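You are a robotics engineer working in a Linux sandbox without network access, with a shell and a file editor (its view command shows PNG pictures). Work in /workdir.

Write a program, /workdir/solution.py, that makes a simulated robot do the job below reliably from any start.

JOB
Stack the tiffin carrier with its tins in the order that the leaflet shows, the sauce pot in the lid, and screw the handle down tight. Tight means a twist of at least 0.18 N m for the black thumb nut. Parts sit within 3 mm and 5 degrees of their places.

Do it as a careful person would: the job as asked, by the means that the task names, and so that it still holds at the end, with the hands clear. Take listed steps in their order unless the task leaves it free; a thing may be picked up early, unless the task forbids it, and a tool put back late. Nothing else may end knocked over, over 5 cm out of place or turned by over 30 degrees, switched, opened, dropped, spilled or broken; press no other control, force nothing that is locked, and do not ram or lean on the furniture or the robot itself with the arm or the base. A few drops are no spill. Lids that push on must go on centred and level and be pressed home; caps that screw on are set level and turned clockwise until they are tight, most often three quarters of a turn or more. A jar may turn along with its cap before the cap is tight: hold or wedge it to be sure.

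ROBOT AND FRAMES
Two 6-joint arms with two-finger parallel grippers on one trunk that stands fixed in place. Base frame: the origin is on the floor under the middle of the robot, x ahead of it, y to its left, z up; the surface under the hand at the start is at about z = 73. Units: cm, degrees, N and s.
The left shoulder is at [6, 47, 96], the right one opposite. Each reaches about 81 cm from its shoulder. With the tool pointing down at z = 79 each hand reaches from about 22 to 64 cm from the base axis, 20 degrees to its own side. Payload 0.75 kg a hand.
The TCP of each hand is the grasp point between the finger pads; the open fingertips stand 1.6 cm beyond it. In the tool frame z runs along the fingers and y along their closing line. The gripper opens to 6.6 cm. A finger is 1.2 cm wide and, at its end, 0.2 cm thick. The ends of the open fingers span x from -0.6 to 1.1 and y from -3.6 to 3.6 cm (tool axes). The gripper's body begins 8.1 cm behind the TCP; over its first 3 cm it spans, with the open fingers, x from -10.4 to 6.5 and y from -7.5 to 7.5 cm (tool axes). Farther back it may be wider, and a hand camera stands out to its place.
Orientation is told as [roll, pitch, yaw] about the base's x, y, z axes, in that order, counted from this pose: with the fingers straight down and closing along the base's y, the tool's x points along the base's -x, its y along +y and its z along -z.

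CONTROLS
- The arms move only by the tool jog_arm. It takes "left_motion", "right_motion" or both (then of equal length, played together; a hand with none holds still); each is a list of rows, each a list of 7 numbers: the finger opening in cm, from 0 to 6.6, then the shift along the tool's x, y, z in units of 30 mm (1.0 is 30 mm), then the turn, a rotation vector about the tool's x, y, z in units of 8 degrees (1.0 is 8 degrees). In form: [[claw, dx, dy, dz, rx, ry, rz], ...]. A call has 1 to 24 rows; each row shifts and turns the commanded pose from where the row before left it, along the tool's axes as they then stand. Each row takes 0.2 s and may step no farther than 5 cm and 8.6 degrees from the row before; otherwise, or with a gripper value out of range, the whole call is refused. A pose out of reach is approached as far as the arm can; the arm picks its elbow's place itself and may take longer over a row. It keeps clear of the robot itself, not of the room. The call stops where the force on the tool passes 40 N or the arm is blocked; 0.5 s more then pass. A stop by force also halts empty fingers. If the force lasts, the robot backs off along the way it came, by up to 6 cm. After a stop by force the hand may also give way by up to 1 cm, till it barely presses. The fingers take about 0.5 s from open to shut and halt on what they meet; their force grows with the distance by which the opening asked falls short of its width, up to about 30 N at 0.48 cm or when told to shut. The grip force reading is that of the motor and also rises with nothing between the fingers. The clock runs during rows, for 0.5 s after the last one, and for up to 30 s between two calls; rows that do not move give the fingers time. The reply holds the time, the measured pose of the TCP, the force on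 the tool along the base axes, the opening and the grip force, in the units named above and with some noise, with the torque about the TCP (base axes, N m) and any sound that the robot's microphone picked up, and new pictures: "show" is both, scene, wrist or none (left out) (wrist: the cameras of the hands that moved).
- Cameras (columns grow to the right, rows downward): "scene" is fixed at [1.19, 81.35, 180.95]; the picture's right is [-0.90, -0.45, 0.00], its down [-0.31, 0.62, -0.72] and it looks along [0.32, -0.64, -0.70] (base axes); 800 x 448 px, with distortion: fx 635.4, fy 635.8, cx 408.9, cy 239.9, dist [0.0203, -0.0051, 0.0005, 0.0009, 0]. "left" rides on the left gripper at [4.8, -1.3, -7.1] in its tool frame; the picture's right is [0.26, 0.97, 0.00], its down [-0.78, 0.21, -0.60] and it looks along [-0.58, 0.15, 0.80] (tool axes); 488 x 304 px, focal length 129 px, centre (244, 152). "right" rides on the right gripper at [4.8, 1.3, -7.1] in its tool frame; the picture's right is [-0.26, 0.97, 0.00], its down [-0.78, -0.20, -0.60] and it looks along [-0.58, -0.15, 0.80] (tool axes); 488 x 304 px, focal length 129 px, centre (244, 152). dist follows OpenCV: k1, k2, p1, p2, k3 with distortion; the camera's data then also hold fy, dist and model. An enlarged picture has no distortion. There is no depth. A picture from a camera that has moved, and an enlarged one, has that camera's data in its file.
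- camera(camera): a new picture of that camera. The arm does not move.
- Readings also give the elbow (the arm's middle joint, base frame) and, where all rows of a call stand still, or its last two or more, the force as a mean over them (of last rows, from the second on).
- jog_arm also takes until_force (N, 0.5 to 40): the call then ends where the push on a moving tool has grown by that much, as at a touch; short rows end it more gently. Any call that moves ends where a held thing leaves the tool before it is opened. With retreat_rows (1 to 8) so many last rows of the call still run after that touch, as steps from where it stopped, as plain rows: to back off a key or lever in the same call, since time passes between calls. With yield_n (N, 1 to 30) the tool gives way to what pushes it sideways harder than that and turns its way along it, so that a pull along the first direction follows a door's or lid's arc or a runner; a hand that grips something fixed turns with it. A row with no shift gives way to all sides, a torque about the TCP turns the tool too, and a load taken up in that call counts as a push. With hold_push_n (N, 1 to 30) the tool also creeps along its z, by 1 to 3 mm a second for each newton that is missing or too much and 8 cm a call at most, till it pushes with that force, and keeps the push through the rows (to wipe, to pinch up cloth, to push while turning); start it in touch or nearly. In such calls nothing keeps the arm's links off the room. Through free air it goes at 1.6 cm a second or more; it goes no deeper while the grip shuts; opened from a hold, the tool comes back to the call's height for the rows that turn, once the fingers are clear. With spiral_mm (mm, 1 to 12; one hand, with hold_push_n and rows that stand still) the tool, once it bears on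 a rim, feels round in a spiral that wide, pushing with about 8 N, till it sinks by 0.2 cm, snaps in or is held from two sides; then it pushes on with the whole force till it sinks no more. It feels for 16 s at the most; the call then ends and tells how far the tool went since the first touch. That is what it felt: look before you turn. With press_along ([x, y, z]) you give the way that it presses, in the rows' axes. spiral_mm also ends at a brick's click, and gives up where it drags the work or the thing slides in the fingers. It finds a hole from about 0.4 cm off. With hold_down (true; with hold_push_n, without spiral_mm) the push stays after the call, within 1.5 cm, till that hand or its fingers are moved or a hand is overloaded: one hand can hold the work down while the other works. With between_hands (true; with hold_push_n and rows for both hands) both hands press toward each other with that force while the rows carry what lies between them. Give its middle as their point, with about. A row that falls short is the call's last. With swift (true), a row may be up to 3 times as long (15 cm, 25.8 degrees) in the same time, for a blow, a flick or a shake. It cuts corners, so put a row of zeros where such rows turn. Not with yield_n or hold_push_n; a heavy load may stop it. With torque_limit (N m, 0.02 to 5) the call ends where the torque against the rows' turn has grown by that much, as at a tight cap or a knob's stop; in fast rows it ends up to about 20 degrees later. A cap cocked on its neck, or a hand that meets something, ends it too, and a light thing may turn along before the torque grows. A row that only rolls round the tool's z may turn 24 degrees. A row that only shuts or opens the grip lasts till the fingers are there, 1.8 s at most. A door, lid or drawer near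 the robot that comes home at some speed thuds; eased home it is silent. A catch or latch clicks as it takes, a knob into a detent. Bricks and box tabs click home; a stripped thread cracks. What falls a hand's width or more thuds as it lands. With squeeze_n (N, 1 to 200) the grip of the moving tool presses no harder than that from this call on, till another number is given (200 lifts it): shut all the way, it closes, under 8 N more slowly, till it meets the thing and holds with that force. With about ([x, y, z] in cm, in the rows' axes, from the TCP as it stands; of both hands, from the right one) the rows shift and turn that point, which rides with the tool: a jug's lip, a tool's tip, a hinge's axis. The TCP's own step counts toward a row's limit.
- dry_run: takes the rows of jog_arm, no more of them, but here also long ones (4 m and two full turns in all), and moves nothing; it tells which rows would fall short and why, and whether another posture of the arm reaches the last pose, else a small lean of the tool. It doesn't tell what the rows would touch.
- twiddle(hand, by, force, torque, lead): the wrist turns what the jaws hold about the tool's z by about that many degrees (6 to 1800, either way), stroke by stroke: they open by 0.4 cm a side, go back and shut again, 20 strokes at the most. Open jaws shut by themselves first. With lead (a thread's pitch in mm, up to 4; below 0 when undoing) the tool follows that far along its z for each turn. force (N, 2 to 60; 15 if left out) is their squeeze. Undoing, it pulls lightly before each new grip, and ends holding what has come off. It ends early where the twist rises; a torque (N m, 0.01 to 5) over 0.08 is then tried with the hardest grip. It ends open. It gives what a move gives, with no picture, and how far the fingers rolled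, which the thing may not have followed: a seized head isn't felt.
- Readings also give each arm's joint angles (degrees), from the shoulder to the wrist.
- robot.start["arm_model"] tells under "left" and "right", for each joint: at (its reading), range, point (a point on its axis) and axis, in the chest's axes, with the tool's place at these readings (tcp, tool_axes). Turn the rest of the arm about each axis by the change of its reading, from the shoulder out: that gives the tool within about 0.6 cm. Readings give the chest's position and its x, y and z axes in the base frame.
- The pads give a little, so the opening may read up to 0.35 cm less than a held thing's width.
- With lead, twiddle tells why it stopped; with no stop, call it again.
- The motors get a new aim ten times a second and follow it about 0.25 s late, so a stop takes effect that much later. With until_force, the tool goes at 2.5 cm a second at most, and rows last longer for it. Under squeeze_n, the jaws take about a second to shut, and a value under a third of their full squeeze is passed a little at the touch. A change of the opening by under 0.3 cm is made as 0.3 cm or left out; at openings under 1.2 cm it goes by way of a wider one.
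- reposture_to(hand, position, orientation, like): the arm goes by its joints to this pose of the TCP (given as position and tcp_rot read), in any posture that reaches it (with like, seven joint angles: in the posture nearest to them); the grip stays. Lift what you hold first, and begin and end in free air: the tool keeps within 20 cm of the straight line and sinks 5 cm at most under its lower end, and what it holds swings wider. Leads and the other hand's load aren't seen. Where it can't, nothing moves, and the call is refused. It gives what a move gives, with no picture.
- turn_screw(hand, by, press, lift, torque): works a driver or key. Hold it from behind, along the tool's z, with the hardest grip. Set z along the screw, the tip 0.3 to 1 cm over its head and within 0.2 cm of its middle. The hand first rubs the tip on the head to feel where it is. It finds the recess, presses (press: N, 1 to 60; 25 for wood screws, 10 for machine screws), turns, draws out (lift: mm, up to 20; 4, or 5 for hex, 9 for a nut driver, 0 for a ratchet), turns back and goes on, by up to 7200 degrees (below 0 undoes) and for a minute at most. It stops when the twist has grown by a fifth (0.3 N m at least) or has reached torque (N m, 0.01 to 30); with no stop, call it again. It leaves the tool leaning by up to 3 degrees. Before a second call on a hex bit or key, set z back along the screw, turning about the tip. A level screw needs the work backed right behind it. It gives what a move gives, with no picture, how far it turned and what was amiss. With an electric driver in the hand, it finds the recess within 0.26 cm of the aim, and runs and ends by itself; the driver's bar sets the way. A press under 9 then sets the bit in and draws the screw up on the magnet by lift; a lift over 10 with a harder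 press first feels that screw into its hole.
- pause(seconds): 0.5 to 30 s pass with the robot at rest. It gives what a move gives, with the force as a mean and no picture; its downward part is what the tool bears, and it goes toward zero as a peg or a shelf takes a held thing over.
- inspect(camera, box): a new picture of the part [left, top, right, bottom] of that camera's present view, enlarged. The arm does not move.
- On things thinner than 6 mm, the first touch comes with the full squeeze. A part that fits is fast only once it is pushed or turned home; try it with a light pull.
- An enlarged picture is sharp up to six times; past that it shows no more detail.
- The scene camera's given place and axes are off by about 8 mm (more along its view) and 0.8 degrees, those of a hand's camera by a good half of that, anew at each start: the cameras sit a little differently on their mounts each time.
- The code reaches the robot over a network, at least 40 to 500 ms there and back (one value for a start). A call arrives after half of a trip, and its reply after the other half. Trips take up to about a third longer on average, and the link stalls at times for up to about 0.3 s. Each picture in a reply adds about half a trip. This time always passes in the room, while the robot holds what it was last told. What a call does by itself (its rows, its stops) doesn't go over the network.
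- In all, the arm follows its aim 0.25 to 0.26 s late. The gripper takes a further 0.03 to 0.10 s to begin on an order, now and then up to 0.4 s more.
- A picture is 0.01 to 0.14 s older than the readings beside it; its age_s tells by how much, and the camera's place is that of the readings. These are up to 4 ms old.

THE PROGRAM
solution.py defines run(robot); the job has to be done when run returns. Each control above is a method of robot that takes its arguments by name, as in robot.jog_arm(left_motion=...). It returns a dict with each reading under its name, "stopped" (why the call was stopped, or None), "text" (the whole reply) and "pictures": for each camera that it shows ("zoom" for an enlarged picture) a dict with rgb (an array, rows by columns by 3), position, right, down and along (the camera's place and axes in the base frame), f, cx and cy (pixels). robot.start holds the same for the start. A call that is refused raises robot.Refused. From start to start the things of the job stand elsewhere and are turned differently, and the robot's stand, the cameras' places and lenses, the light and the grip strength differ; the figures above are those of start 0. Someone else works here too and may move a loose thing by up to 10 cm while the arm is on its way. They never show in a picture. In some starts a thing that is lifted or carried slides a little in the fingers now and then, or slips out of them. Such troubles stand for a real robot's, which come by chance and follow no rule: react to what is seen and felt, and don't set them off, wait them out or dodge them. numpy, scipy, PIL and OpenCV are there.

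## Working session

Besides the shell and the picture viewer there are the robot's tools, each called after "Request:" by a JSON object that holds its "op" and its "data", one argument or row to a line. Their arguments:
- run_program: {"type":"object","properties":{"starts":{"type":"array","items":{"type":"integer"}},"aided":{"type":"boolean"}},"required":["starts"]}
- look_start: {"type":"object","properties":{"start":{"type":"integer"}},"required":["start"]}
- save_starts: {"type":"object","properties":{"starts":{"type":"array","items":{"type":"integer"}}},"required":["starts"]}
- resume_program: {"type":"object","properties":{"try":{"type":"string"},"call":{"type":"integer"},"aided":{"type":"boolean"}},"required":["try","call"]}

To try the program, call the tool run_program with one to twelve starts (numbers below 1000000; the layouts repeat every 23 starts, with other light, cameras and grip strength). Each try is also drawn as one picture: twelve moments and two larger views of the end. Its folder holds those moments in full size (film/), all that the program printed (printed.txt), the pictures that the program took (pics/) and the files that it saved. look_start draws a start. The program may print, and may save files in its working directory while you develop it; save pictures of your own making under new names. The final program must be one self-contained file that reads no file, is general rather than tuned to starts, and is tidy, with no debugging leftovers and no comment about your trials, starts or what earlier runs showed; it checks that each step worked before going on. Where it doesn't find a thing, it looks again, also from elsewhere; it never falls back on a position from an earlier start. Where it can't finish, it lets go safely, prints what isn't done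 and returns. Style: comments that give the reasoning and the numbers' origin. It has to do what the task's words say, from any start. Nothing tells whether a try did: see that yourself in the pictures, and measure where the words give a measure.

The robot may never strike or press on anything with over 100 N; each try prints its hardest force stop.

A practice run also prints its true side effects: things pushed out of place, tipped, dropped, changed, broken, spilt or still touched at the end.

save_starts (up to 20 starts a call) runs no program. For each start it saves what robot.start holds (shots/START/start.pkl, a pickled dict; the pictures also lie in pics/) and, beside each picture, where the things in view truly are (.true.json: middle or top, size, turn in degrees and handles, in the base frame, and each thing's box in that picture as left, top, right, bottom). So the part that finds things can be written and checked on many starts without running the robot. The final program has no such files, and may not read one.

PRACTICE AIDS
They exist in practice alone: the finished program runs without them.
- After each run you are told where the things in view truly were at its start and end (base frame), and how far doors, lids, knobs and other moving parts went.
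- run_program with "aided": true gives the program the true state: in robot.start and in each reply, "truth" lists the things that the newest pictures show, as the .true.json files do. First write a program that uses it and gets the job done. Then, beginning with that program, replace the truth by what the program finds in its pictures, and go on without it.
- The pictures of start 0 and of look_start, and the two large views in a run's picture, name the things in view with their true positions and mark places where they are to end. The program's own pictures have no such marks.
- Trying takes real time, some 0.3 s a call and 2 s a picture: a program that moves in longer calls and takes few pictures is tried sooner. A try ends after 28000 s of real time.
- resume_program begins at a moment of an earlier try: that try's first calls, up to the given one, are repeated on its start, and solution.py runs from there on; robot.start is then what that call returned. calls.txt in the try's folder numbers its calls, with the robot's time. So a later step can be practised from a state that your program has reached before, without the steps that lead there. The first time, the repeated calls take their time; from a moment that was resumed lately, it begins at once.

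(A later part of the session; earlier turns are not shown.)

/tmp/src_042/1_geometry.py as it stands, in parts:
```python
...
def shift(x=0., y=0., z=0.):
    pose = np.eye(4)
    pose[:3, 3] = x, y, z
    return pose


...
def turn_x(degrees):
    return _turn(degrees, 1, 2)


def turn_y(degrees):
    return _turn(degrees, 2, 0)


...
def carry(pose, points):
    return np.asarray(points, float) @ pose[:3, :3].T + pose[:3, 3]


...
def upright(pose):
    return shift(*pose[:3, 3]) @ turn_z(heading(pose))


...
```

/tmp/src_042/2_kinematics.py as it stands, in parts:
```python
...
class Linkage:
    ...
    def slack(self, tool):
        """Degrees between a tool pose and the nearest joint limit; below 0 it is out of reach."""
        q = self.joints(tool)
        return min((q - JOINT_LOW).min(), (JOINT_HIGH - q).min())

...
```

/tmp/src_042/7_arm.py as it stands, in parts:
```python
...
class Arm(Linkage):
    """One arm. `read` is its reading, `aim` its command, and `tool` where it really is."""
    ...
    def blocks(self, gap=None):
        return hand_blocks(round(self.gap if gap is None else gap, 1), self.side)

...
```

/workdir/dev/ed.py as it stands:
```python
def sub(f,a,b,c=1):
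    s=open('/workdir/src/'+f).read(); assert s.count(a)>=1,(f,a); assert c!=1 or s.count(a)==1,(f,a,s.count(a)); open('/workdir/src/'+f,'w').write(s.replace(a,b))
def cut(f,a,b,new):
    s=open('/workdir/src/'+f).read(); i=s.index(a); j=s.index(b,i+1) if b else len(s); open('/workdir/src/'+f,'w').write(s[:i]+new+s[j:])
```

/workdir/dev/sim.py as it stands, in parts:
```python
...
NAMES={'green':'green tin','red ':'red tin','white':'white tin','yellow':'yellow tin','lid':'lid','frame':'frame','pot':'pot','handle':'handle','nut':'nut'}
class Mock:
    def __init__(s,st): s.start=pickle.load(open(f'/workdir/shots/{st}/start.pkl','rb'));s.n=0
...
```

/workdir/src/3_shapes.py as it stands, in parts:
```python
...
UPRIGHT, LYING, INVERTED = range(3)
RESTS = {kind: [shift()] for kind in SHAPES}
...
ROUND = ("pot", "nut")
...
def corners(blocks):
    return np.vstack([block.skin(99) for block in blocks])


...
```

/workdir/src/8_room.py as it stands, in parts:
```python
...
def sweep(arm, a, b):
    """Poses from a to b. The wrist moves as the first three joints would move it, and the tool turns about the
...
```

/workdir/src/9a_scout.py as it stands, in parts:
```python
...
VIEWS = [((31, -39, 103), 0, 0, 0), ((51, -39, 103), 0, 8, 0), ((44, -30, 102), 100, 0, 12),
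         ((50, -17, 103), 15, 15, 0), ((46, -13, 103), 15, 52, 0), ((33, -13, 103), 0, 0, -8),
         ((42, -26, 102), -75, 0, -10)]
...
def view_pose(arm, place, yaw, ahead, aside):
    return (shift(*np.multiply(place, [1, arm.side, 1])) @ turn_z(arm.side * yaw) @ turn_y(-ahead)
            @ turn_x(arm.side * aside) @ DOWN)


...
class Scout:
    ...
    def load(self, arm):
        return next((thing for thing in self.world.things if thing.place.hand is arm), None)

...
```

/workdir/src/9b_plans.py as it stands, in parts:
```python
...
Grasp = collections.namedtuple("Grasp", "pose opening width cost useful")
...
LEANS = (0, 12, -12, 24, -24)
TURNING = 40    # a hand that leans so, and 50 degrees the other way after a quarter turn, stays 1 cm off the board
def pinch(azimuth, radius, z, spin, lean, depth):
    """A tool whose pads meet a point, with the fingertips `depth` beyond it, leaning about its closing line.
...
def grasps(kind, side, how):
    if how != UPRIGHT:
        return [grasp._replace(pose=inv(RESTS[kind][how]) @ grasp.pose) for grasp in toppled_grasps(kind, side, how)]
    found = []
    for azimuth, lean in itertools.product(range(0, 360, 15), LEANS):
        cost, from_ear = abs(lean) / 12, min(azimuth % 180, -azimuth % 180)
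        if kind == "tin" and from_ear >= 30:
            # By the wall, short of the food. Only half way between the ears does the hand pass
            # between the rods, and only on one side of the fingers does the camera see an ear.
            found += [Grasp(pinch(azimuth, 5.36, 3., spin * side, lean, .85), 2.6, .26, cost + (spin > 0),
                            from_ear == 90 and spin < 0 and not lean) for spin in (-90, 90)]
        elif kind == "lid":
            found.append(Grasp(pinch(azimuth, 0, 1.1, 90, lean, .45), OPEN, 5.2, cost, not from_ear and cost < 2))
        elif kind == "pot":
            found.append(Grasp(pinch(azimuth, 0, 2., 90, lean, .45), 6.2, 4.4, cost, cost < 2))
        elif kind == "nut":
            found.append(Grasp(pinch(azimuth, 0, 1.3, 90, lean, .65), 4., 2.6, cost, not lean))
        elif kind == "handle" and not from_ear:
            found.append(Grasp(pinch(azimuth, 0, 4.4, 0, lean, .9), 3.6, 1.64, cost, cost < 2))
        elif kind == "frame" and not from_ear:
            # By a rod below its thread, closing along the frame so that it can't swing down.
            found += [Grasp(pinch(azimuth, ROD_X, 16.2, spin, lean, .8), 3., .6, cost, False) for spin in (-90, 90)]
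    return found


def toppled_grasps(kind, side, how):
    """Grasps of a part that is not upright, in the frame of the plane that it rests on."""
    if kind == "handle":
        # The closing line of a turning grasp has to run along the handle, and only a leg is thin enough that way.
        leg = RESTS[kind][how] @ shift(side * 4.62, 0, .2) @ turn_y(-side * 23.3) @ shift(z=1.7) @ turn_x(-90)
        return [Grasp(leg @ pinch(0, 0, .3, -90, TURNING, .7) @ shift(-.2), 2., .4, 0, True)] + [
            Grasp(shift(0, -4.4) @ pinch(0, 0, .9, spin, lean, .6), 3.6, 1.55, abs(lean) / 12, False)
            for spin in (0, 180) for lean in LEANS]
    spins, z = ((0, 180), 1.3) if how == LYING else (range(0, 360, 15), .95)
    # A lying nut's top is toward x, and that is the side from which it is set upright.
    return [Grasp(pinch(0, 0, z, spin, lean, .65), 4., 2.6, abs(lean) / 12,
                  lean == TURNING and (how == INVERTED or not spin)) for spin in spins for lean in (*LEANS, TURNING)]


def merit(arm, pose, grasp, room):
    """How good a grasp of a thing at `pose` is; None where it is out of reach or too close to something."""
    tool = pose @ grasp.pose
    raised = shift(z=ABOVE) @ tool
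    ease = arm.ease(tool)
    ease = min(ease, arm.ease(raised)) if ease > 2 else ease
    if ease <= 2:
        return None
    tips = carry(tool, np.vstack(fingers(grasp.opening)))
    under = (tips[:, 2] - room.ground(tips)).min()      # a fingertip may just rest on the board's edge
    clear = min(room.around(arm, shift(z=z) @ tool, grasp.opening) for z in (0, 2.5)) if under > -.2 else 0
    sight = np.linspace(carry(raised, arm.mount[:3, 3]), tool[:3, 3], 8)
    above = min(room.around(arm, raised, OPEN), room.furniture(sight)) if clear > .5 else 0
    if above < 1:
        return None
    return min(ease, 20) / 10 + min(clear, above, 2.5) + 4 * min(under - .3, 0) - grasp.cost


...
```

```bash
cd /workdir/dev; sed -i 's/^class Mock:/class Mock:\n    Refused=KeyError/' sim.py; export OMP_NUM_THREADS=1; python t32.py a > /tmp/a.txt 2>&1 & timeout 500 python t32.py 1 > /tmp/b.txt 2>&1; wait; cat /tmp/a.txt; echo; cat /tmp/b.txt
```

```text
8 nut 1 [ 27.  -31.5  74.3] h180.0 t90.0 OK 2s r pick p1 lean12 ease22 | put (37,-32) p1 lean12 ease27 | r pick p1 lean40 ease34 | put (38,-31) p0 lean50 ease18 | r pick p0 lean0 ease22
10 nut 1 [ 36.3  -41.42  74.3 ] h179.0 t90.0 OK 1s r pick p1 lean0 ease13 | put (41,-44) p1 lean0 ease20 | r pick p1 lean40 ease33 | put (42,-43) p0 lean50 ease19 | r pick p0 lean0 ease22
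16 nut 1 [ 47.37 -50.83  74.3 ] h-102.0 t90.0 OK 1s r pick p1 lean0 ease27 | put (49,-48) p1 lean0 ease30 | r pick p1 lean40 ease21 | put (50,-47) p0 lean50 ease21 | r pick p0 lean0 ease30
17 nut 1 [ 22.   -35.29  74.3 ] h176.0 t90.0 OK 2s r pick p1 lean40 ease36 | put (38,-33) p1 lean40 ease24 | r pick p1 lean40 ease26 | put (39,-30) p0 lean50 ease20 | r pick p0 lean0 ease21
17 nut 1 [ 20.7 -35.2  73. ] h0.0 t0.0 FAIL the nut 1 could not be taken 0s 
17 nut 1 [ 33.7 -57.2  73. ] h0.0 t0.0 OK 0s r pick p0 lean0 ease13
21 nut 1 [ 35.2 -54.   75. ] h180.0 t180.0 OK 2s r pick p2 lean40 ease23 | put (43,-44) p1 lean50 ease9 | r pick p1 lean40 ease21 | put (44,-45) p0 lean50 ease21 | r pick p0 lean0 ease25
12 handle [ 40.7 -50.5  74.1] h1.0 t93.0 FAIL the handle could not be taken 0s 
4 nut 1 [ 53.8 -52.   73. ] h0.0 t0.0 OK 0s r pick p0 lean0 ease23
9 nut 1 [ 31.3 -51.2  73.1] h0.0 t7.0 OK 0s r pick p0 lean7 ease11
22 nut 1 [ 44.8 -51.8  73. ] h0.0 t0.0 OK 0s r pick p0 lean0 ease24

10 handle [ 68.01 -36.19  74.9 ] h-18.5 t93.0 OK 2s r pick p1 lean43 ease4 | put (56,-34) p0 lean54 ease21 | r pick p0 lean0 ease23
11 nut 1 [ 33.25 -16.59  75.1 ] h-62.0 t90.0 FAIL the nut 1 could not be taken 0s 
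5 nut 1 [ 45.99 -45.99  75.8 ] h91.3 t180.0 OK 3s r pick p2 lean40 ease22 | put (45,-44) p1 lean50 ease9 | r pick p1 lean40 ease20 | put (46,-43) p0 lean50 ease23 | r pick p0 lean0 ease27
2 nut 1 [ 44.17 -37.78  75.1 ] h145.1 t90.0 OK 1s r pick p1 lean40 ease23 | put (46,-37) p0 lean50 ease24 | r pick p0 lean0 ease29
6 nut 1 [ 30.6  -26.27  75.8 ] h90.1 t180.0 OK 2s r pick p2 lean40 ease24 | put (32,-26) p1 lean50 ease14 | r pick p1 lean40 ease30 | put (37,-29) p0 lean50 ease17 | r pick p0 lean0 ease22
1 handle [44.06 34.08 74.9 ] h-13.8 t93.0 OK 1s l pick p1 lean43 ease21 | put (34,-0) p0 lean54 ease14 | r pick p0 lean0 ease16
6 nut 1 [46.46 -4.12 75.1 ] h99.7 t90.0 OK 1s l pick p1 lean40 ease12 | put (29,-3) p0 lean50 ease20 | r pick p0 lean0 ease22
16 nut 1 [58.6  -4.95 75.8 ] h-138.3 t180.0 FAIL the nut 1 could not be taken 0s 
3 handle [58.2  16.94 74.9 ] h-139.3 t93.0 OK 4s l pick p1 lean0 ease9 | put (46,10) p1 lean0 ease13 | r pick p1 lean43 ease7 | put (46,-34) p0 lean54 ease32 | r pick p0 lean0 ease33
17 nut 1 [26.95 -9.23 75.1 ] h165.4 t90.0 OK 3s r pick p1 lean12 ease30 | put (27,-13) p1 lean12 ease14 | r pick p1 lean40 ease11 | put (27,-14) p0 lean50 ease11 | r pick p0 lean0 ease26
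21 nut 1 [31.37  5.57 75.8 ] h126.9 t180.0 OK 3s r pick p2 lean40 ease14 | put (30,-14) p1 lean50 ease9 | r pick p1 lean40 ease25 | put (30,-17) p0 lean50 ease19 | r pick p0 lean0 ease25
4 handle [37.3  22.25 74.9 ] h-176.6 t93.0 OK 2s l pick p1 lean43 ease18 | put (34,-2) p0 lean54 ease13 | r pick p0 lean0 ease20
13 nut 1 [44.05  3.91 75.1 ] h53.3 t90.0 OK 1s l pick p1 lean40 ease3 | put (34,-3) p0 lean50 ease17 | r pick p0 lean0 ease18
12 nut 1 [55.   17.82 75.8 ] h-111.0 t180.0 OK 2s l pick p2 lean40 ease19 | put (35,2) p1 lean50 ease19 | r pick p1 lean40 ease12 | put (35,-7) p0 lean50 ease22 | r pick p0 lean0 ease22
18 handle [ 53.57 -32.23  74.9 ] h29.4 t93.0 OK 2s r pick p1 lean43 ease8 | put (52,-36) p0 lean54 ease20 | r pick p0 lean0 ease30
5 nut 1 [56.62 25.1  75.1 ] h169.9 t90.0 OK 2s l pick p1 lean0 ease14 | put (30,0) p1 lean0 ease14 | r pick p1 lean40 ease9 | put (32,-3) p0 lean50 ease19 | r pick p0 lean0 ease19
19 nut 1 [ 37.72 -52.7   75.8 ] h52.5 t180.0 OK 3s r pick p2 lean40 ease22 | put (43,-49) p1 lean50 ease12 | r pick p1 lean40 ease24 | put (44,-50) p0 lean50 ease21 | r pick p0 lean0 ease25
5 handle [ 54.57 -24.62  74.9 ] h77.5 t93.0 OK 2s r pick p1 lean12 ease12 | put (54,-34) p1 lean12 ease21 | r pick p1 lean43 ease26 | put (52,-36) p0 lean54 ease20 | r pick p0 lean0 ease30
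16 nut 1 [47.41 19.62 75.1 ] h-13.1 t90.0 OK 1s l pick p1 lean0 ease20 | put (30,0) p1 lean0 ease14 | r pick p1 lean40 ease20 | put (32,-3) p0 lean50 ease19 | r pick p0 lean0 ease19
20 nut 1 [48.97 26.86 75.8 ] h-27.8 t180.0 OK 3s l pick p2 lean40 ease26 | put (35,10) p1 lean50 ease22 | r pick p1 lean40 ease14 | put (35,-25) p0 lean50 ease19 | r pick p0 lean0 ease22
3 handle [ 57.19 -46.24  74.9 ] h-117.6 t93.0 OK 1s r pick p1 lean43 ease24 | put (50,-42) p0 lean54 ease29 | r pick p0 lean0 ease34
10 nut 1 [65.   27.18 75.1 ] h-122.3 t90.0 FAIL the nut 1 could not be taken 0s 
21 nut 1 [36.87 16.26 75.8 ] h-103.8 t180.0 OK 2s l pick p2 lean40 ease29 | put (30,0) p1 lean50 ease16 | r pick p1 lean40 ease9 | put (32,-3) p0 lean50 ease19 | r pick p0 lean0 ease19
20 handle [36.38 21.04 74.9 ] h59.2 t93.0 OK 1s l pick p1 lean43 ease6 | put (36,2) p0 lean54 ease12 | r pick p0 lean0 ease8
```

```bash
cd /workdir; cat > /tmp/e.py <<'E'
exec(open('/workdir/dev/ed.py').read())
cut('9b_plans.py','def toppled_grasps(','def merit(','''def toppled_grasps(kind, side, how):
    """Grasps of a part that is not upright, in the frame of the plane that it rests on."""
    for lean in (*LEANS, TURNING):
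        cost, turns = abs(lean) / 12, lean == TURNING
        if kind == "handle":
            # To turn it, the fingers have to close along it, and only a leg is thin enough that way.
            # On one of the legs the hand's camera ends on the high side.
            for s, spin in itertools.product((1, -1), (90, -90)):
                leg = RESTS[kind][how] @ shift(s * 4.62, 0, .2) @ turn_y(-s * 23.3) @ shift(z=1.7) @ turn_x(-90)
                yield Grasp(leg @ pinch(0, 0, .3, spin, lean, .7) @ shift(-.2), 2., .4, cost,
                            turns and spin < 0 and s == side)
        elif how == LYING:
            # The nut's top is toward x, the side from which it is set upright. At a pinch it is taken by its ends.
            for spin in (0, 180):
                yield Grasp(pinch(0, 0, 1.3, spin, lean, .65), 4., 2.6, cost, turns and not spin)
                yield Grasp(shift(-.3) @ pinch(0, 0, 1.3, spin + 90, lean, .65), 3.6, 2., cost + 2, False)
        else:
            yield from (Grasp(pinch(0, 0, .95, spin, lean, .65), 4., 2.6, cost, turns) for spin in range(0, 360, 15))


''')
sub('9b_plans.py','itertools.product(range(0, 360, 15), LEANS):','itertools.product(range(0, 360, 15), LEANS + (TURNING,) * (kind in ROUND)):')
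E
python /tmp/e.py; cd dev; export OMP_NUM_THREADS=1; python t32.py a > /tmp/a.txt 2>&1 & timeout 500 python t32.py 1 > /tmp/b.txt 2>&1; wait; cat /tmp/a.txt; echo; grep -c OK /tmp/b.txt; grep -v OK /tmp/b.txt; python - <<'E'
from off import *
class R: start=pickle.load(open('/workdir/shots/3/start.pkl','rb'))
for n in('left','right'):
    a=Arm(R,n);P=a.parked
    for v in VIEWS:
        Q=view_pose(a,*v);S=sweep(a,P,Q);c=np.vstack([carry(s,corners(a.blocks(6.6))) for s in S]);print(n,v,len(S),'zmin %.1f xmax %.1f slack %.0f'%(c[:,2].min(),c[:,0].max(),min(a.slack(s) for s in S)));P=Q
E
```

```text
8 nut 1 [ 27.  -31.5  74.3] h180.0 t90.0 OK 2s r pick p1 lean12 ease22 | put (37,-32) p1 lean12 ease27 | r pick p1 lean40 ease34 | put (38,-31) p0 lean50 ease18 | r pick p0 lean0 ease22
10 nut 1 [ 36.3  -41.42  74.3 ] h179.0 t90.0 OK 1s r pick p1 lean0 ease13 | put (41,-44) p1 lean0 ease20 | r pick p1 lean40 ease33 | put (42,-43) p0 lean50 ease19 | r pick p0 lean0 ease22
16 nut 1 [ 47.37 -50.83  74.3 ] h-102.0 t90.0 OK 1s r pick p1 lean0 ease27 | put (49,-48) p1 lean0 ease30 | r pick p1 lean40 ease21 | put (50,-47) p0 lean50 ease21 | r pick p0 lean0 ease30
17 nut 1 [ 22.   -35.29  74.3 ] h176.0 t90.0 OK 2s r pick p1 lean40 ease36 | put (38,-33) p1 lean40 ease24 | r pick p1 lean40 ease26 | put (39,-30) p0 lean50 ease20 | r pick p0 lean0 ease21
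17 nut 1 [ 20.7 -35.2  73. ] h0.0 t0.0 OK 1s r pick p0 lean40 ease35 | put (35,-28) p0 lean40 ease21 | r pick p0 lean0 ease20
17 nut 1 [ 33.7 -57.2  73. ] h0.0 t0.0 OK 0s r pick p0 lean0 ease13
21 nut 1 [ 35.2 -54.   75. ] h180.0 t180.0 OK 2s r pick p2 lean40 ease23 | put (43,-44) p1 lean50 ease9 | r pick p1 lean40 ease21 | put (44,-45) p0 lean50 ease21 | r pick p0 lean0 ease25
12 handle [ 40.7 -50.5  74.1] h1.0 t93.0 OK 2s r pick p1 lean3 ease25 | put (46,-46) p1 lean3 ease23 | r pick p1 lean43 ease22 | put (50,-42) p0 lean54 ease28 | r pick p0 lean0 ease33
4 nut 1 [ 53.8 -52.   73. ] h0.0 t0.0 OK 0s r pick p0 lean0 ease23
9 nut 1 [ 31.3 -51.2  73.1] h0.0 t7.0 OK 0s r pick p0 lean7 ease11
22 nut 1 [ 44.8 -51.8  73. ] h0.0 t0.0 OK 0s r pick p0 lean0 ease24

22
11 nut 1 [ 33.25 -16.59  75.1 ] h-62.0 t90.0 FAIL the nut 1 could not be taken 0s 
16 nut 1 [58.6  -4.95 75.8 ] h-138.3 t180.0 FAIL the nut 1 could not be taken 0s 
left ((31, -39, 103), 0, 0, 0) 5 zmin 101.4 xmax 41.4 slack 23
left ((51, -39, 103), 0, 8, 0) 10 zmin 101.2 xmax 60.1 slack 37
left ((44, -30, 102), 100, 0, 12) 15 zmin 99.7 xmax 60.3 slack 20
left ((50, -17, 103), 15, 15, 0) 13 zmin 99.7 xmax 58.2 slack 21
left ((46, -13, 103), 15, 52, 0) 10 zmin 100.4 xmax 57.6 slack 22
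left ((33, -13, 103), 0, 0, -8) 11 zmin 99.5 xmax 48.3 slack 23
left ((42, -26, 102), -75, 0, -10) 11 zmin 99.8 xmax 51.7 slack 22
right ((31, -39, 103), 0, 0, 0) 5 zmin 101.4 xmax 41.4 slack 23
right ((51, -39, 103), 0, 8, 0) 10 zmin 101.2 xmax 60.1 slack 37
right ((44, -30, 102), 100, 0, 12) 15 zmin 99.7 xmax 60.3 slack 20
right ((50, -17, 103), 15, 15, 0) 13 zmin 99.7 xmax 58.2 slack 21
right ((46, -13, 103), 15, 52, 0) 10 zmin 100.4 xmax 57.6 slack 22
right ((33, -13, 103), 0, 0, -8) 11 zmin 99.5 xmax 48.3 slack 23
right ((42, -26, 102), -75, 0, -10) 11 zmin 99.8 xmax 51.7 slack 22
```

```bash
cd /workdir; wc -l src/*.py; cat dev/mk.sh; cat dev/util.py; cat dev/full.py; cat src/1_geometry.py src/2_kinematics.py
```

```text
   103 src/1_geometry.py
    95 src/2_kinematics.py
   220 src/3_shapes.py
   138 src/4_pictures.py
   206 src/5_world.py
   168 src/6_finding.py
   166 src/7_arm.py
   114 src/8_room.py
   248 src/9a_scout.py
   151 src/9b_plans.py
   103 src/9c_worker.py
   296 src/9d_fitter.py
   159 src/9e_nuts.py
   142 src/9f_job.py
  2309 total
#!/bin/bash
# mk.sh tail.py : build solution.py from src + dev harness + tail
cd /workdir; cat src/[1-9]*.py dev/harness.py $(for f in "$@"; do echo dev/$f; done) > solution.py
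def reshape(job):
    for t in job.part.values():
        if t is not job.frame: t.solids=tuple(SHAPES[t.kind])
    job.frame.solids=tuple(SHAPES['frame'])+tuple(s.moved(*job.seat[n].pose[[0,2],3]) for n in job.seat if job.part[n] not in job.world.things for s in job.part[n].solids)
def say(arm,tag): print(NOW(),tag,arm.reply['text'].split('\n')[:1],arm.reply['stopped'],pp(arm.tool),arm.force,arm.reply['right_ft_torque'],arm.gap,arm.joints(arm.read))
def upgrade(job):
    """Brings a job saved by run 037 up to date."""
    job.fitted=[job.part[n] for n in job.seat if job.part[n] not in job.world.things];job.finished=False
    for t in job.part.values():
        if not hasattr(t,'grasp'): t.grasp=t.home=None
        if t.kind=='handle' and t in job.fitted:
            g=[g for g in grasps('handle',1) if g.fits and not g.cost]
            t.grasp=max(g,key=lambda g:job.right.ease(job.frame.pose@job.seat['handle'].pose@g.pose))
    for a in job.arms:
        t=job.load(a) or (job.part['nut 1'] if a is job.right and hasattr(job,'grasp') and job.part['handle'] in job.fitted else None)
        if t and hasattr(job,'grasp'): t.grasp,t.home=job.grasp[a],job.home[a]
    return job
def finish(job, tighten=True):
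    try:
        for _ in range(8):
            if job.unfitted(): job.persist(job.fit_next); save(job,'installed '+job.fitted[-1].name)
        if tighten: print({name: job.persist(job.tighten, job.seat[name]) for name in ("nut 2", "nut 1", "nut 2")})
        job.finished=True
    except Trouble as e: print('GIVE UP',e)
    job.leave()
_run = run
class _Enough(BaseException): pass
_note = Arm.note
def _n2(s, reply):
    if getattr(s.robot, 'n', 0) > 2300: raise _Enough()
    _note(s, reply)
Arm.note = _n2
def run(robot):
    t0 = time.time(); rb = Counted(robot)
    try: _run(rb)
    except _Enough: print('CALL BUDGET SPENT')
    print('calls', rb.n, 'real', round(time.time() - t0), 'sim', rb.last.get('time'))
"""Stacks the tiffin carrier as the leaflet shows and screws its handle down."""
import collections
import contextlib
import copy
import functools
import itertools

import cv2
import numpy as np
from scipy import fft
from scipy.optimize import linear_sum_assignment
from scipy.spatial.transform import Rotation


class Trouble(Exception):
    """A step did not work; the text says which."""


# ---------------------------------------------------------------------------
# Geometry. Poses are 4 x 4 matrices; units are cm and degrees throughout.
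# ---------------------------------------------------------------------------

RAD = np.pi / 180
UP = np.array([0., 0., 1.])


def shift(x=0., y=0., z=0.):
    pose = np.eye(4)
    pose[:3, 3] = x, y, z
    return pose


def _turn(degrees, i, j):
    pose = np.eye(4)
    pose[i, i] = pose[j, j] = np.cos(degrees * RAD)
    pose[j, i] = np.sin(degrees * RAD)
    pose[i, j] = -pose[j, i]
    return pose


def turn_x(degrees):
    return _turn(degrees, 1, 2)


def turn_y(degrees):
    return _turn(degrees, 2, 0)


def turn_z(degrees):
    return _turn(degrees, 0, 1)


def inv(pose):
    out = np.eye(4)
    out[:3, :3] = pose[:3, :3].T
    out[:3, 3] = -out[:3, :3] @ pose[:3, 3]
    return out


def carry(pose, points):
    return np.asarray(points, float) @ pose[:3, :3].T + pose[:3, 3]


def from_vector(v):
    """The pose of six numbers: a shift and a rotation vector."""
    pose = shift(*v[:3])
    pose[:3, :3] = cv2.Rodrigues(np.asarray(v[3:], float) * RAD)[0]
    return pose


def to_vector(pose):
    return np.r_[pose[:3, 3], Rotation.from_matrix(pose[:3, :3]).as_rotvec() / RAD]


def twists(pose, points, axes):
    """How `pose` moves, in its own axes, per degree about each axis through each point."""
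    linear = np.cross(axes, pose[:3, 3] - points) * RAD
    return np.c_[linear @ pose[:3, :3], axes @ pose[:3, :3]].T


def frame_twists(pose, frame):
    """How `pose` moves, in its own axes, per shift and turn in the axes of `frame`."""
    slides = np.r_[pose[:3, :3].T @ frame[:3, :3], np.zeros((3, 3))]
    return np.c_[slides, twists(pose, frame[:3, 3], frame[:3, :3].T)]


def heading(pose):
    return np.arctan2(pose[1, 0], pose[0, 0]) / RAD


def tilt(pose):
    return np.arccos(np.clip(pose[2, 2], -1, 1)) / RAD


def upright(pose):
    return shift(*pose[:3, 3]) @ turn_z(heading(pose))


def apart(a, b):
    """The distance between two poses as seen from above."""
    return np.linalg.norm(a[:2, 3] - b[:2, 3])


# ---------------------------------------------------------------------------
# The arms' kinematics
# ---------------------------------------------------------------------------

DOWN = np.diag([-1., 1., -1., 1.])      # the tool's axes at roll = pitch = yaw = 0
FLANGE = turn_y(-90) @ DOWN
# Link lengths from the robot's arm_model: the elbow lies 30 above and 6 ahead
# of the shoulder, the wrist 30 beyond the elbow, the TCP 20 beyond the wrist.
UPPER, CRANK, FOREARM, HAND = 30., 6., 30., 20.
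# The joints' ranges less a margin. The elbow and the wrist also stay 14
# degrees from straight, where a small step of the tool is a large one of a joint.
JOINT_LOW = np.array([-120., -95., 25., -165., 14., -168.])
JOINT_HIGH = np.array([120., 66., 170., 165., 120., 168.])


class Linkage:
    """An arm as its readings tell it, and the errors that put it elsewhere."""

    # Expected errors: six joint zeros (mostly in the wrist), the shoulder's place,
    # and the camera's place and aim on its mount, as the robot's data give them.
    SPREAD = np.array([.6, .6, .6, 2., 1.5, 2.3] + [.4] * 3 + [.4] * 3 + [.5] * 3)

    def __init__(self, shoulder, mount):
        self.shoulder = np.asarray(shoulder, float)
        self.mount = mount
        self.errors, self._cache = np.zeros(15), {}

    def chain(self, q):
        """The tool's pose at joint angles q, with a point on each joint's axis and that axis."""
        waist = shift(*self.shoulder) @ turn_z(q[0]) @ turn_y(q[1])
        elbow = waist @ shift(CRANK, 0, UPPER) @ turn_y(q[2] - 90)
        wrist = elbow @ shift(FOREARM) @ turn_x(q[3]) @ turn_y(q[4])
        tool = wrist @ turn_x(q[5]) @ shift(HAND) @ FLANGE
        points = np.array([f[:3, 3] for f in (waist, waist, elbow, wrist, wrist, wrist)])
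        axes = np.array([UP, waist[:3, 1], elbow[:3, 1], elbow[:3, 0], wrist[:3, 1], wrist[:3, 0]])
        return tool, points, axes

    def forward(self, q):
        return self.chain(q)[0]

    def joints(self, tool):
        """Joint angles for a tool pose, elbow up; beyond reach, those of the straight arm."""
        flange = tool[:3, :3] @ FLANGE[:3, :3].T
        wrist = tool[:3, 3] - HAND * flange[:, 0] - self.shoulder
        upper, crank = np.hypot(UPPER, CRANK), np.arctan2(CRANK, UPPER)
        span = np.clip(np.linalg.norm(wrist), 2., upper + FOREARM - 1e-6)
        rise = np.arctan2(wrist[2], np.hypot(wrist[0], wrist[1]))
        rise += np.arccos((upper ** 2 + span ** 2 - FOREARM ** 2) / (2 * upper * span))
        bend = np.arccos((span ** 2 - upper ** 2 - FOREARM ** 2) / (2 * upper * FOREARM))
        q = np.array([np.arctan2(wrist[1], wrist[0]), np.pi / 2 - rise - crank, bend + crank]) / RAD
        m = (turn_z(q[0]) @ turn_y(q[1] + q[2] - 90))[:3, :3].T @ flange
        return np.r_[q, np.arctan2(m[1, 0], -m[2, 0]) / RAD, np.arccos(np.clip(m[0, 0], -1, 1)) / RAD,
                     np.arctan2(m[0, 1], m[0, 2]) / RAD]

    def slack(self, tool):
        """Degrees between a tool pose and the nearest joint limit; below 0 it is out of reach."""
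        q = self.joints(tool)
        return min((q - JOINT_LOW).min(), (JOINT_HIGH - q).min())

    def _real(self, read):
        key = read.tobytes() + self.errors.tobytes()
        if key not in self._cache:
            q = self.joints(read)
            tool, points, axes = self.chain(q + self.errors[:6])
            if len(self._cache) > 500:
                self._cache.clear()
            self._cache[key] = shift(*self.errors[6:9]) @ tool @ inv(self.forward(q)) @ read, points, axes
        return self._cache[key]

    def true(self, read):
        """Where the tool really is when it reads so."""
        return self._real(read)[0]

    def as_read(self, true):
        """What the tool reads when it really is there."""
        read = true
        for _ in range(3):
            read = read @ inv(self.true(read)) @ true
        return read

    def ease(self, true):
        """The slack with which the tool gets to a real pose."""
        too_far = np.linalg.norm(carry(true, [0, 0, -HAND]) - self.shoulder) > 63
        return -99. if too_far or self.slack(true) < -20 else self.slack(self.as_read(true))

    def lens(self):
        """The camera's real pose in the tool's frame."""
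        return self.mount @ from_vector(self.errors[9:])

    def error_twists(self, pose, read):
        """How something at `pose` that rides on the tool moves with the first nine errors."""
        _, points, axes = self._real(read)
        return np.c_[twists(pose, points, axes), frame_twists(pose, np.eye(4))[:, :3]]
```

```bash
cd /workdir; cat src/3_shapes.py src/4_pictures.py
```

```text
# ---------------------------------------------------------------------------
# The parts' shapes. Sizes were measured in close-up pictures. Each part's
# origin is the middle of its underside, and x runs through its ears.
# ---------------------------------------------------------------------------

def _between(start, step, low, high):
    """Where the lines start + t * step enter and leave the span from low to high."""
    step = np.where(np.abs(step) < 1e-9, 1e-9, step)
    a, b = (low - start) / step, (high - start) / step
    return np.minimum(a, b), np.maximum(a, b)


def _within(start, step, radius):
    """Where the lines start + t * step enter and leave a cylinder round the z axis."""
    a = (step[:, :2] ** 2).sum(1) + 1e-12
    b = (start[:, :2] * step[:, :2]).sum(1)
    square = b * b - a * ((start[:, :2] ** 2).sum(1) - radius ** 2)
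    root = np.sqrt(np.maximum(square, 0))
    return np.where(square > 0, (-b - root) / a, 9.), np.where(square > 0, (-b + root) / a, -9.)


class Cylinder:
    """Upright, perhaps bored. `edges` names what counts: top, its far side, bottom, sides, hole, hole underneath."""

    def __init__(self, radius, low, high, x=0., bore=0., edges="tbsh"):
        self.radius, self.low, self.high, self.bore, self.edges = radius, low, high, bore, edges
        self.foot = np.array([x, 0., 0.])

    def lines(self, eye, step):
        """Points on the edges, about `step` apart, and the edges' directions there."""
        x, y, _ = eye - self.foot
        for key, radius, z in (("t", self.radius, self.high), ("f", self.radius, self.high),
                               ("b", self.radius, self.low), ("h", self.bore, self.high), ("u", self.bore, self.low)):
            if key in self.edges and radius:
                a = np.linspace(0, 2 * np.pi, int(6 + 2 * np.pi * radius / step), endpoint=False)
                a = a[x * np.cos(a) + y * np.sin(a) < radius] if key == "f" else a
                yield (self.foot + np.c_[radius * np.cos(a), radius * np.sin(a), np.full_like(a, z)],
                       np.c_[-np.sin(a), np.cos(a), 0 * a])
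        if "s" in self.edges and np.hypot(x, y) > self.radius:
            z = np.linspace(self.low, self.high, int(4 + (self.high - self.low) / step))[1:-1]
            for side in (1, -1):
                a = np.arctan2(y, x) + side * np.arccos(self.radius / np.hypot(x, y))
                yield (self.foot + self.radius * np.array([np.cos(a), np.sin(a), 0]) + np.outer(z, UP),
                       np.tile(UP, (len(z), 1)))

    def hides(self, points, eye, grow):
        start, step = points - self.foot, eye - points
        enter, leave = _between(start[:, 2], step[:, 2], self.low - grow, self.high + grow)
        a, b = _within(start, step, self.radius + grow)
        enter, leave = np.maximum(np.maximum(enter, a), 0), np.minimum(np.minimum(leave, b), 1)
        a, b = _within(start, step, self.bore - grow) if self.bore > max(grow, 0) else (9., -9.)
        return (enter < leave) & ((enter < a) | (leave > b))

    def distance(self, points):
        r = np.linalg.norm(points[:, :2] - self.foot[:2], axis=1)
        side = np.maximum(r - self.radius, self.bore - r if self.bore else -9.)
        end = np.maximum(self.low - points[:, 2], points[:, 2] - self.high)
        return np.hypot(np.maximum(side, 0), np.maximum(end, 0))

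    def moved(self, x, z):
        return Cylinder(self.radius, self.low + z, self.high + z, self.foot[0] + x, self.bore, self.edges)

    def skin(self):
        """Points on the side and the top, a centimetre apart at the most."""
        rings = [(self.radius, z) for z in np.linspace(self.low, self.high, int(2 + self.high - self.low))]
        rings += [(radius, self.high) for radius in np.arange(self.radius - 1, self.bore, -1)]
        return self.foot + [[radius * np.cos(a), radius * np.sin(a), z] for radius, z in rings
                            for a in np.linspace(0, 2 * np.pi, int(2 + 7 * radius), endpoint=False)]


class Block:
    """A box given by its spans in the frame `pose`. `edges` names the axes whose edges show."""

    def __init__(self, x, y, z, pose=np.eye(4), edges="xyz"):
        spans = np.array([x, y, z], float)
        self.pose = pose @ shift(*spans.mean(1))
        self.half, self.edges = np.abs(spans[:, 1] - spans[:, 0]) / 2, edges

    def lines(self, eye, step):
        for axis, a, b in itertools.product(range(3), (1, -1), (1, -1)):
            if "xyz"[axis] in self.edges:
                t = np.linspace(-1, 1, int(4 + 2 * self.half[axis] / step))[1:-1]
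                points = np.roll(np.c_[t, np.full_like(t, a), np.full_like(t, b)], axis, 1) * self.half
                yield carry(self.pose, points), np.tile(self.pose[:3, axis], (len(t), 1))

    def hides(self, points, eye, grow):
        start = carry(inv(self.pose), points)
        enter, leave = _between(start, carry(inv(self.pose), eye) - start, -self.half - grow, self.half + grow)
        return np.maximum(enter.max(1), 0) < np.minimum(leave.min(1), 1)

    def distance(self, points):
        return np.linalg.norm(np.maximum(np.abs(carry(inv(self.pose), points)) - self.half, 0), axis=1)

    def moved(self, x, z):
        return Block(*np.c_[-self.half, self.half], shift(x, 0, z) @ self.pose, self.edges)

    def skin(self, step=1.):
        grid = itertools.product(*(np.linspace(-h, h, int(2 + 2 * h / step)) for h in self.half))
        return carry(self.pose, list(grid))


class Bar(Block):
    """A block with rounded edges, of which only the silhouette shows."""

    def __init__(self, x, y, z, radius, pose=np.eye(4)):
        super().__init__(x, y, z, pose)
        self.radius = radius

    def lines(self, eye, step):
        for points, directions in Block(*np.c_[-self.half, self.half] + [self.radius, -self.radius]).lines(eye, step):
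            normal = np.cross(directions[0], carry(inv(self.pose), eye) - points[0])
            normal *= np.sign(normal @ points[0]) / np.linalg.norm(normal)
            if (normal * points[0] >= 0).all():
                yield carry(self.pose, points + self.radius * normal), directions @ self.pose[:3, :3].T

    def hides(self, points, eye, grow):
        return super().hides(points, eye, grow - .42 * self.radius)      # the largest box inside it

    def moved(self, x, z):
        return Bar(*np.c_[-self.half, self.half], self.radius, shift(x, 0, z) @ self.pose)


def outline(solids, eye, step, within=None):
    """The edge points of a shape that show from `eye`, with their directions."""
    found = [(p, d, np.full(len(p), i)) for i, solid in enumerate(solids) for p, d in solid.lines(eye, step)]
    points, directions, owner = (np.concatenate(column) for column in zip(*found))
    if within:
        keep = within(points)
        points, directions, owner = points[keep], directions[keep], owner[keep]
    keep = np.ones(len(points), bool)
    for i, solid in enumerate(solids):
        # Shrunk by 0.1 mm, a solid doesn't hide its own edges; where two solids meet there is no edge.
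        keep &= ~solid.hides(points, eye, -.012) & ((owner == i) | (solid.distance(points) > .02))
    return points[keep], directions[keep]


BOARD_TOP = 73.8        # the table at 73, and 0.8 of board
TABLE_TOP = 73.
ROD_X, ROD_TOP = 7.4, 18.5
RODS = np.array([[ROD_X, 0, 0], [-ROD_X, 0, 0]])
TIN_RADIUS, TIN_HEIGHT = 5.49, 3.6


def ears(low, high, root, edges="x"):
    return [solid for s in (1, -1) for solid in (
        Cylinder(1.095, low, high, x=s * ROD_X, bore=.368),
        Block((s * root, s * 6.8), (-.695, .695), (low, high), edges=edges))]


def handle_leg(s):
    return Block((-.2, .2), (-.69, .69), (.1, 4.3), pose=shift(s * 4.62, 0, .2) @ turn_y(-s * 23.3), edges="z")


SHAPES = {
    "board": [Block((-44, 44), (-17, 17), (0, .8), edges="xy")],
    "frame": [Cylinder(.3, .7, ROD_TOP, x=x, edges="ts") for x in RODS[:, 0]]
             + [Cylinder(5.6, .4, .8, edges="t"), Block((-8.5, 8.5), (-1.1, 1.1), (.4, .8), edges="xy")],
    "tin": [Cylinder(TIN_RADIUS, .2, TIN_HEIGHT, bore=5.2, edges="fbs"), Cylinder(5.25, 0, 2., edges="")]
           + ears(2.28, 3.3, 5.4),
    "lid": [Cylinder(5.59, .12, .42), Cylinder(2.6, .3, 1.6, bore=2.27, edges="tsh")] + ears(.13, .9, 5.42, "xy"),
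    "pot": [Cylinder(2., 0, 1, edges="b"), Cylinder(2.2, .21, 2.2, edges="bs"), Cylinder(2.225, 2.1, 2.62, edges="fb")],
    "handle": [Bar((-3.25, 3.25), (-.85, .85), (3.65, 5.2), .3), handle_leg(1), handle_leg(-1)] + ears(0, .41, 4.5),
    "nut": [Cylinder(1.28, .6, 2., bore=.35), Cylinder(.78, 0, .7, bore=.49, edges="bsu")],
}

# How the parts can rest on a level plane, in each of their postures. The handle
# lies on the rims of its ears and on its grip, which is 5 mm thinner.
UPRIGHT, LYING, INVERTED = range(3)
RESTS = {kind: [shift()] for kind in SHAPES}
RESTS["nut"] += [shift(-1.3, 0, 1.3) @ turn_y(90), shift(z=2) @ turn_y(180)]
RESTS["handle"] += [shift(z=1.1) @ turn_x(93)]
ROUND = ("pot", "nut")


def posture(kind, pose):
    return min(round(tilt(pose) / 90), len(RESTS[kind]) - 1)


def roll_to(direction):
    """The turn of a lying nut about its axis that makes a direction its underside."""
    return turn_z(np.arctan2(direction[1], direction[0]) / RAD)


# A finger, as two convex pieces in the tool's frame with y counted from its pad:
# the tip's size is in the robot's data, the rest was measured in the hand's pictures.
FINGER = [np.array([[x, y, z] for x, thick, z in piece for y in (0, thick)]) for piece in (
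    [(1.1, .25, 1.6), (-.6, .25, 1.6), (1.9, 1.7, -3.5), (-3., 1.7, -6.)],
    [(1.8, 2., -3.), (2.9, 2.2, -3.8), (3.3, 2.2, -5.), (3.1, 2.2, -8.1), (-3., 2.2, -8.1), (-3., 2.2, -6.)])]


def fingers(gap):
    return [(piece + [0, gap / 2, 0]) * [1, side, 1] for piece in FINGER for side in (1, -1)]


@functools.lru_cache(None)
def hand_blocks(gap, side):
    """The hand as blocks in the tool's frame: the fingers in slices, their rail, motor and both cameras."""
    blocks = [Block((-2.8, 2.8), (-7.5, 7.5), (-11.2, -8.1)), Block((-3.2, 3.2), (-3.6, 3.6), (-23, -11)),
              Block((-10.4, -2), (-2.4, 2.4), (-13.5, -8.4)), Block((3, 6.5), (side * -.4, side * 3), (-10, -6.5))]
    for x, thick, z in (((-.8, 1.2), .45, (1.6, .9)), ((-1.3, 1.5), .85, (.9, -.5)),
                        ((-2.1, 1.9), 1.55, (-.5, -3)), ((-3, 3.3), 2.2, (-3, -8.1))):
        blocks += [Block(x, (s * gap / 2, s * (gap / 2 + thick)), z) for s in (1, -1)]
    return tuple(blocks)


@functools.lru_cache(None)
def skin(solids):
    return np.vstack([solid.skin() for solid in solids])


@functools.lru_cache(None)
def corners(blocks):
    return np.vstack([block.skin(99) for block in blocks])


@functools.lru_cache(None)
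def bounds(solids):
    return Block(*np.c_[skin(solids).min(0) - .1, skin(solids).max(0) + .1])


# ---------------------------------------------------------------------------
# Pictures, and fitting a shape to the edges in one
# ---------------------------------------------------------------------------

def camera_pose(data):
    u, _, v = np.linalg.svd(np.c_[data["right"], data["down"], data["along"]])
    pose = shift(*data["position"])
    pose[:3, :3] = u @ v
    return pose


class Picture:
    """A picture from a hand's camera, whole or enlarged."""

    def __init__(self, data, arm):
        self.rgb, self.f, self.arm, self.stance = data["rgb"], data["f"], arm, arm.stance
        self.centre = np.array([data["cx"], data["cy"]]) - .5
        self.read = camera_pose(data) @ inv(arm.mount)
        # The root evens out the grain between dark and bright parts.
        self.smooth = cv2.GaussianBlur(16 * np.sqrt(self.rgb.astype(np.float32) + 8), (0, 0), .8)
        self.gap, self.free = arm.gap, self._beside_fingers(arm.gap)

    def _beside_fingers(self, gap):
        mask = np.zeros(self.rgb.shape[:2], np.uint8)
        for piece in fingers(gap):
            corners = self.pixels(carry(inv(self.arm.lens()), piece))
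            cv2.fillConvexPoly(mask, cv2.convexHull(corners.astype(np.int32)), 1)
        # A margin of 2.5 degrees covers what isn't known of the camera's mount.
        return cv2.distanceTransform(1 - mask, cv2.DIST_L2, 3) > 2.5 * RAD * self.f

    def tool(self):
        return self.arm.true(self.read) @ self.stance.pose

    def camera(self):
        return self.tool() @ self.arm.lens()

    def pose_of(self, thing):
        """Where a thing was when the picture was taken."""
        return self.tool() @ thing.place.pose if thing.place.hand is self.arm else thing.pose

    def pixels(self, points):
        """The pixels of points given in the camera's frame."""
        return self.centre + self.f * points[..., :2] / np.maximum(points[..., 2:], .1)

    def shows(self, points):
        pixels = self.pixels(points)
        inner = np.clip(pixels, 3, np.subtract(self.free.shape[::-1], 4))
        u, v = inner.astype(int).T
        # The camera sits 1.3 cm off the hand's middle: fingers that are open farther hide nothing between them.
        between = (np.abs(carry(self.arm.lens(), points)[:, 1]) < self.gap / 2) & (self.gap > 2.2)
        return (points[:, 2] > 1) & (inner == pixels).all(1) & (self.free[v, u] | between)

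    def project(self, pose, points, directions):
        """Edge points in the camera's frame, their pixels and the edges' normals in the picture."""
        points = carry(pose, points)
        pixels = self.pixels(points)
        along = self.pixels(points + .01 * directions @ pose[:3, :3].T) - pixels
        along /= np.linalg.norm(along, axis=1, keepdims=True) + 1e-12
        return points, pixels, np.c_[-along[:, 1], along[:, 0]]

    def nearest_edges(self, pixels, normals, reach):
        """How far along each normal an edge lies, preferring strong and near ones, and a weight for it."""
        steps = np.arange(-reach - 2, reach + 2.1, .5)
        profile = 0
        for aside in (-1.2, 0, 1.2):
            line = (pixels + aside * normals[:, ::-1] * [1, -1])[:, None] + steps[:, None] * normals[:, None]
            profile += cv2.remap(self.smooth, line.astype(np.float32), None, cv2.INTER_LINEAR,
                                 borderMode=cv2.BORDER_REPLICATE) / 3
        slope = np.linalg.norm(profile[:, 2:] - profile[:, :-2], axis=2)
        before, here, after, steps = slope[:, :-2], slope[:, 1:-1], slope[:, 2:], steps[2:-2]
        peak = (here >= before) & (here > after) & (here > 2.5)     # the grain gives slopes up to about 2
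        best = (peak * here / (here + 12) * np.exp(-.5 * (steps / (.6 * reach)) ** 2)).argmax(1)
        before, here, after, peak = (a[np.arange(len(best)), best] for a in (before, here, after, peak))
        offset = steps[best] + .25 * (before - after) / np.minimum(before - 2 * here + after, -1e-6)
        return np.where(peak, offset, reach), peak * here / (here + 10)

    def outline(self, solids, pose, hidden):
        """The edge points, and their directions, that show of a shape at `pose` in the camera's frame."""
        eye = inv(pose)[:3, 3]
        nearest = min(solid.distance(eye[None])[0] for solid in solids)
        points, directions = outline(solids, eye, max(2.5 * nearest / self.f, .03),
                                     lambda p: self.shows(carry(pose, p)))
        if len(points):
            keep = ~hidden(points)
            points, directions = points[keep], directions[keep]
        # One point to three pixels, so that a far edge counts for no more than it shows.
        keep = np.unique(self.pixels(carry(pose, points)) // 3, axis=0, return_index=True)[1]
        return points[keep], directions[keep]

    def edge_distances(self):
        """For each of eight directions, how many pixels it is to the nearest edge that faces so."""
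        slopes = cv2.Sobel(self.smooth, -1, 1, 0) + 1j * cv2.Sobel(self.smooth, -1, 0, 1)
        slope = np.sqrt((slopes ** 2).sum(2))       # over the three colours; Sobel gives eight times the slope
        edges = cv2.Canny(slope.real.astype(np.int16), slope.imag.astype(np.int16), 16, 24, L2gradient=True) > 0
        facing = [np.abs(np.sin(np.angle(slope) - a)) < .3 for a in np.arange(8) * np.pi / 8]
        return np.array([cv2.distanceTransform(np.uint8(~(edges & ok)), cv2.DIST_L2, 3) for ok in facing])

    def scores(self, poses, points, directions, blur):
        """For many poses at once, the share of an outline that has a fitting edge within about `blur` pixels."""
        turns = poses[:, :3, :3].transpose(0, 2, 1).astype(np.float32)
        seen = np.float32(points) @ turns + np.float32(poses[:, None, :3, 3])
        along = np.float32(directions) @ turns
        along = along[..., :2] * seen[..., 2:] - seen[..., :2] * along[..., 2:]
        facing = np.rint(np.arctan2(along[..., 0], -along[..., 1]) * 8 / np.pi).astype(int) % 8
        pixels = np.clip(np.rint(self.pixels(seen)), 0, np.subtract(self.free.shape[::-1], 1)).astype(int)
        return (1 / (1 + (self.edge_distances[facing, pixels[..., 1], pixels[..., 0]] / blur) ** 2)).mean(1)

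    def fit(self, points, directions, pose, spread, reach):
        """Moves an outline, at `pose` in the camera's frame, onto the edges within `reach` pixels of it."""
        moved, prior = np.zeros(6), np.diag(1 / np.square(spread))
        for limit in np.geomspace(max(reach, 2), 2, 4 + int(3 * np.log2(max(reach, 2) / 2))):
            pose = pose @ from_vector(step) if moved.any() else pose
            seen, pixels, normals = self.project(pose, points, directions)
            offsets, weights = self.nearest_edges(pixels, normals, limit)
            across = np.c_[normals, -(normals * seen[:, :2]).sum(1) / seen[:, 2]] * self.f / seen[:, 2:]
            across = across @ pose[:3, :3]
            slopes = np.c_[across, np.cross(points, across) * RAD]
            step = np.zeros(6)
            for scale in (limit / 2, limit / 3, limit / 5, limit / 5):
                # An edge is found to about half a pixel; strays count less.
                weighted = slopes.T * weights / (1 + ((offsets - slopes @ step) / scale) ** 2) / .5 ** 2
                step = np.linalg.solve(weighted @ slopes + prior, weighted @ offsets - prior @ moved)
            moved += step + 1e-12
        match = np.mean((np.abs(offsets - slopes @ step) < .8) & (weights > 0))
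        return Fit(self, pose, weighted @ slopes, weighted @ offsets, step, match, points)


class Fit:
    """What one picture tells of a shape's pose: a quadratic cost round `pose` in the camera's frame."""

    def __init__(self, picture, pose, information, pull, step, match, points):
        self.picture, self.pose, self.match, self.points = picture, pose, match, points
        self.information = information + 1e-3 * np.eye(6)
        self.best = np.linalg.solve(self.information, pull + 1e-3 * step)
        self.found = pose @ from_vector(step)
```

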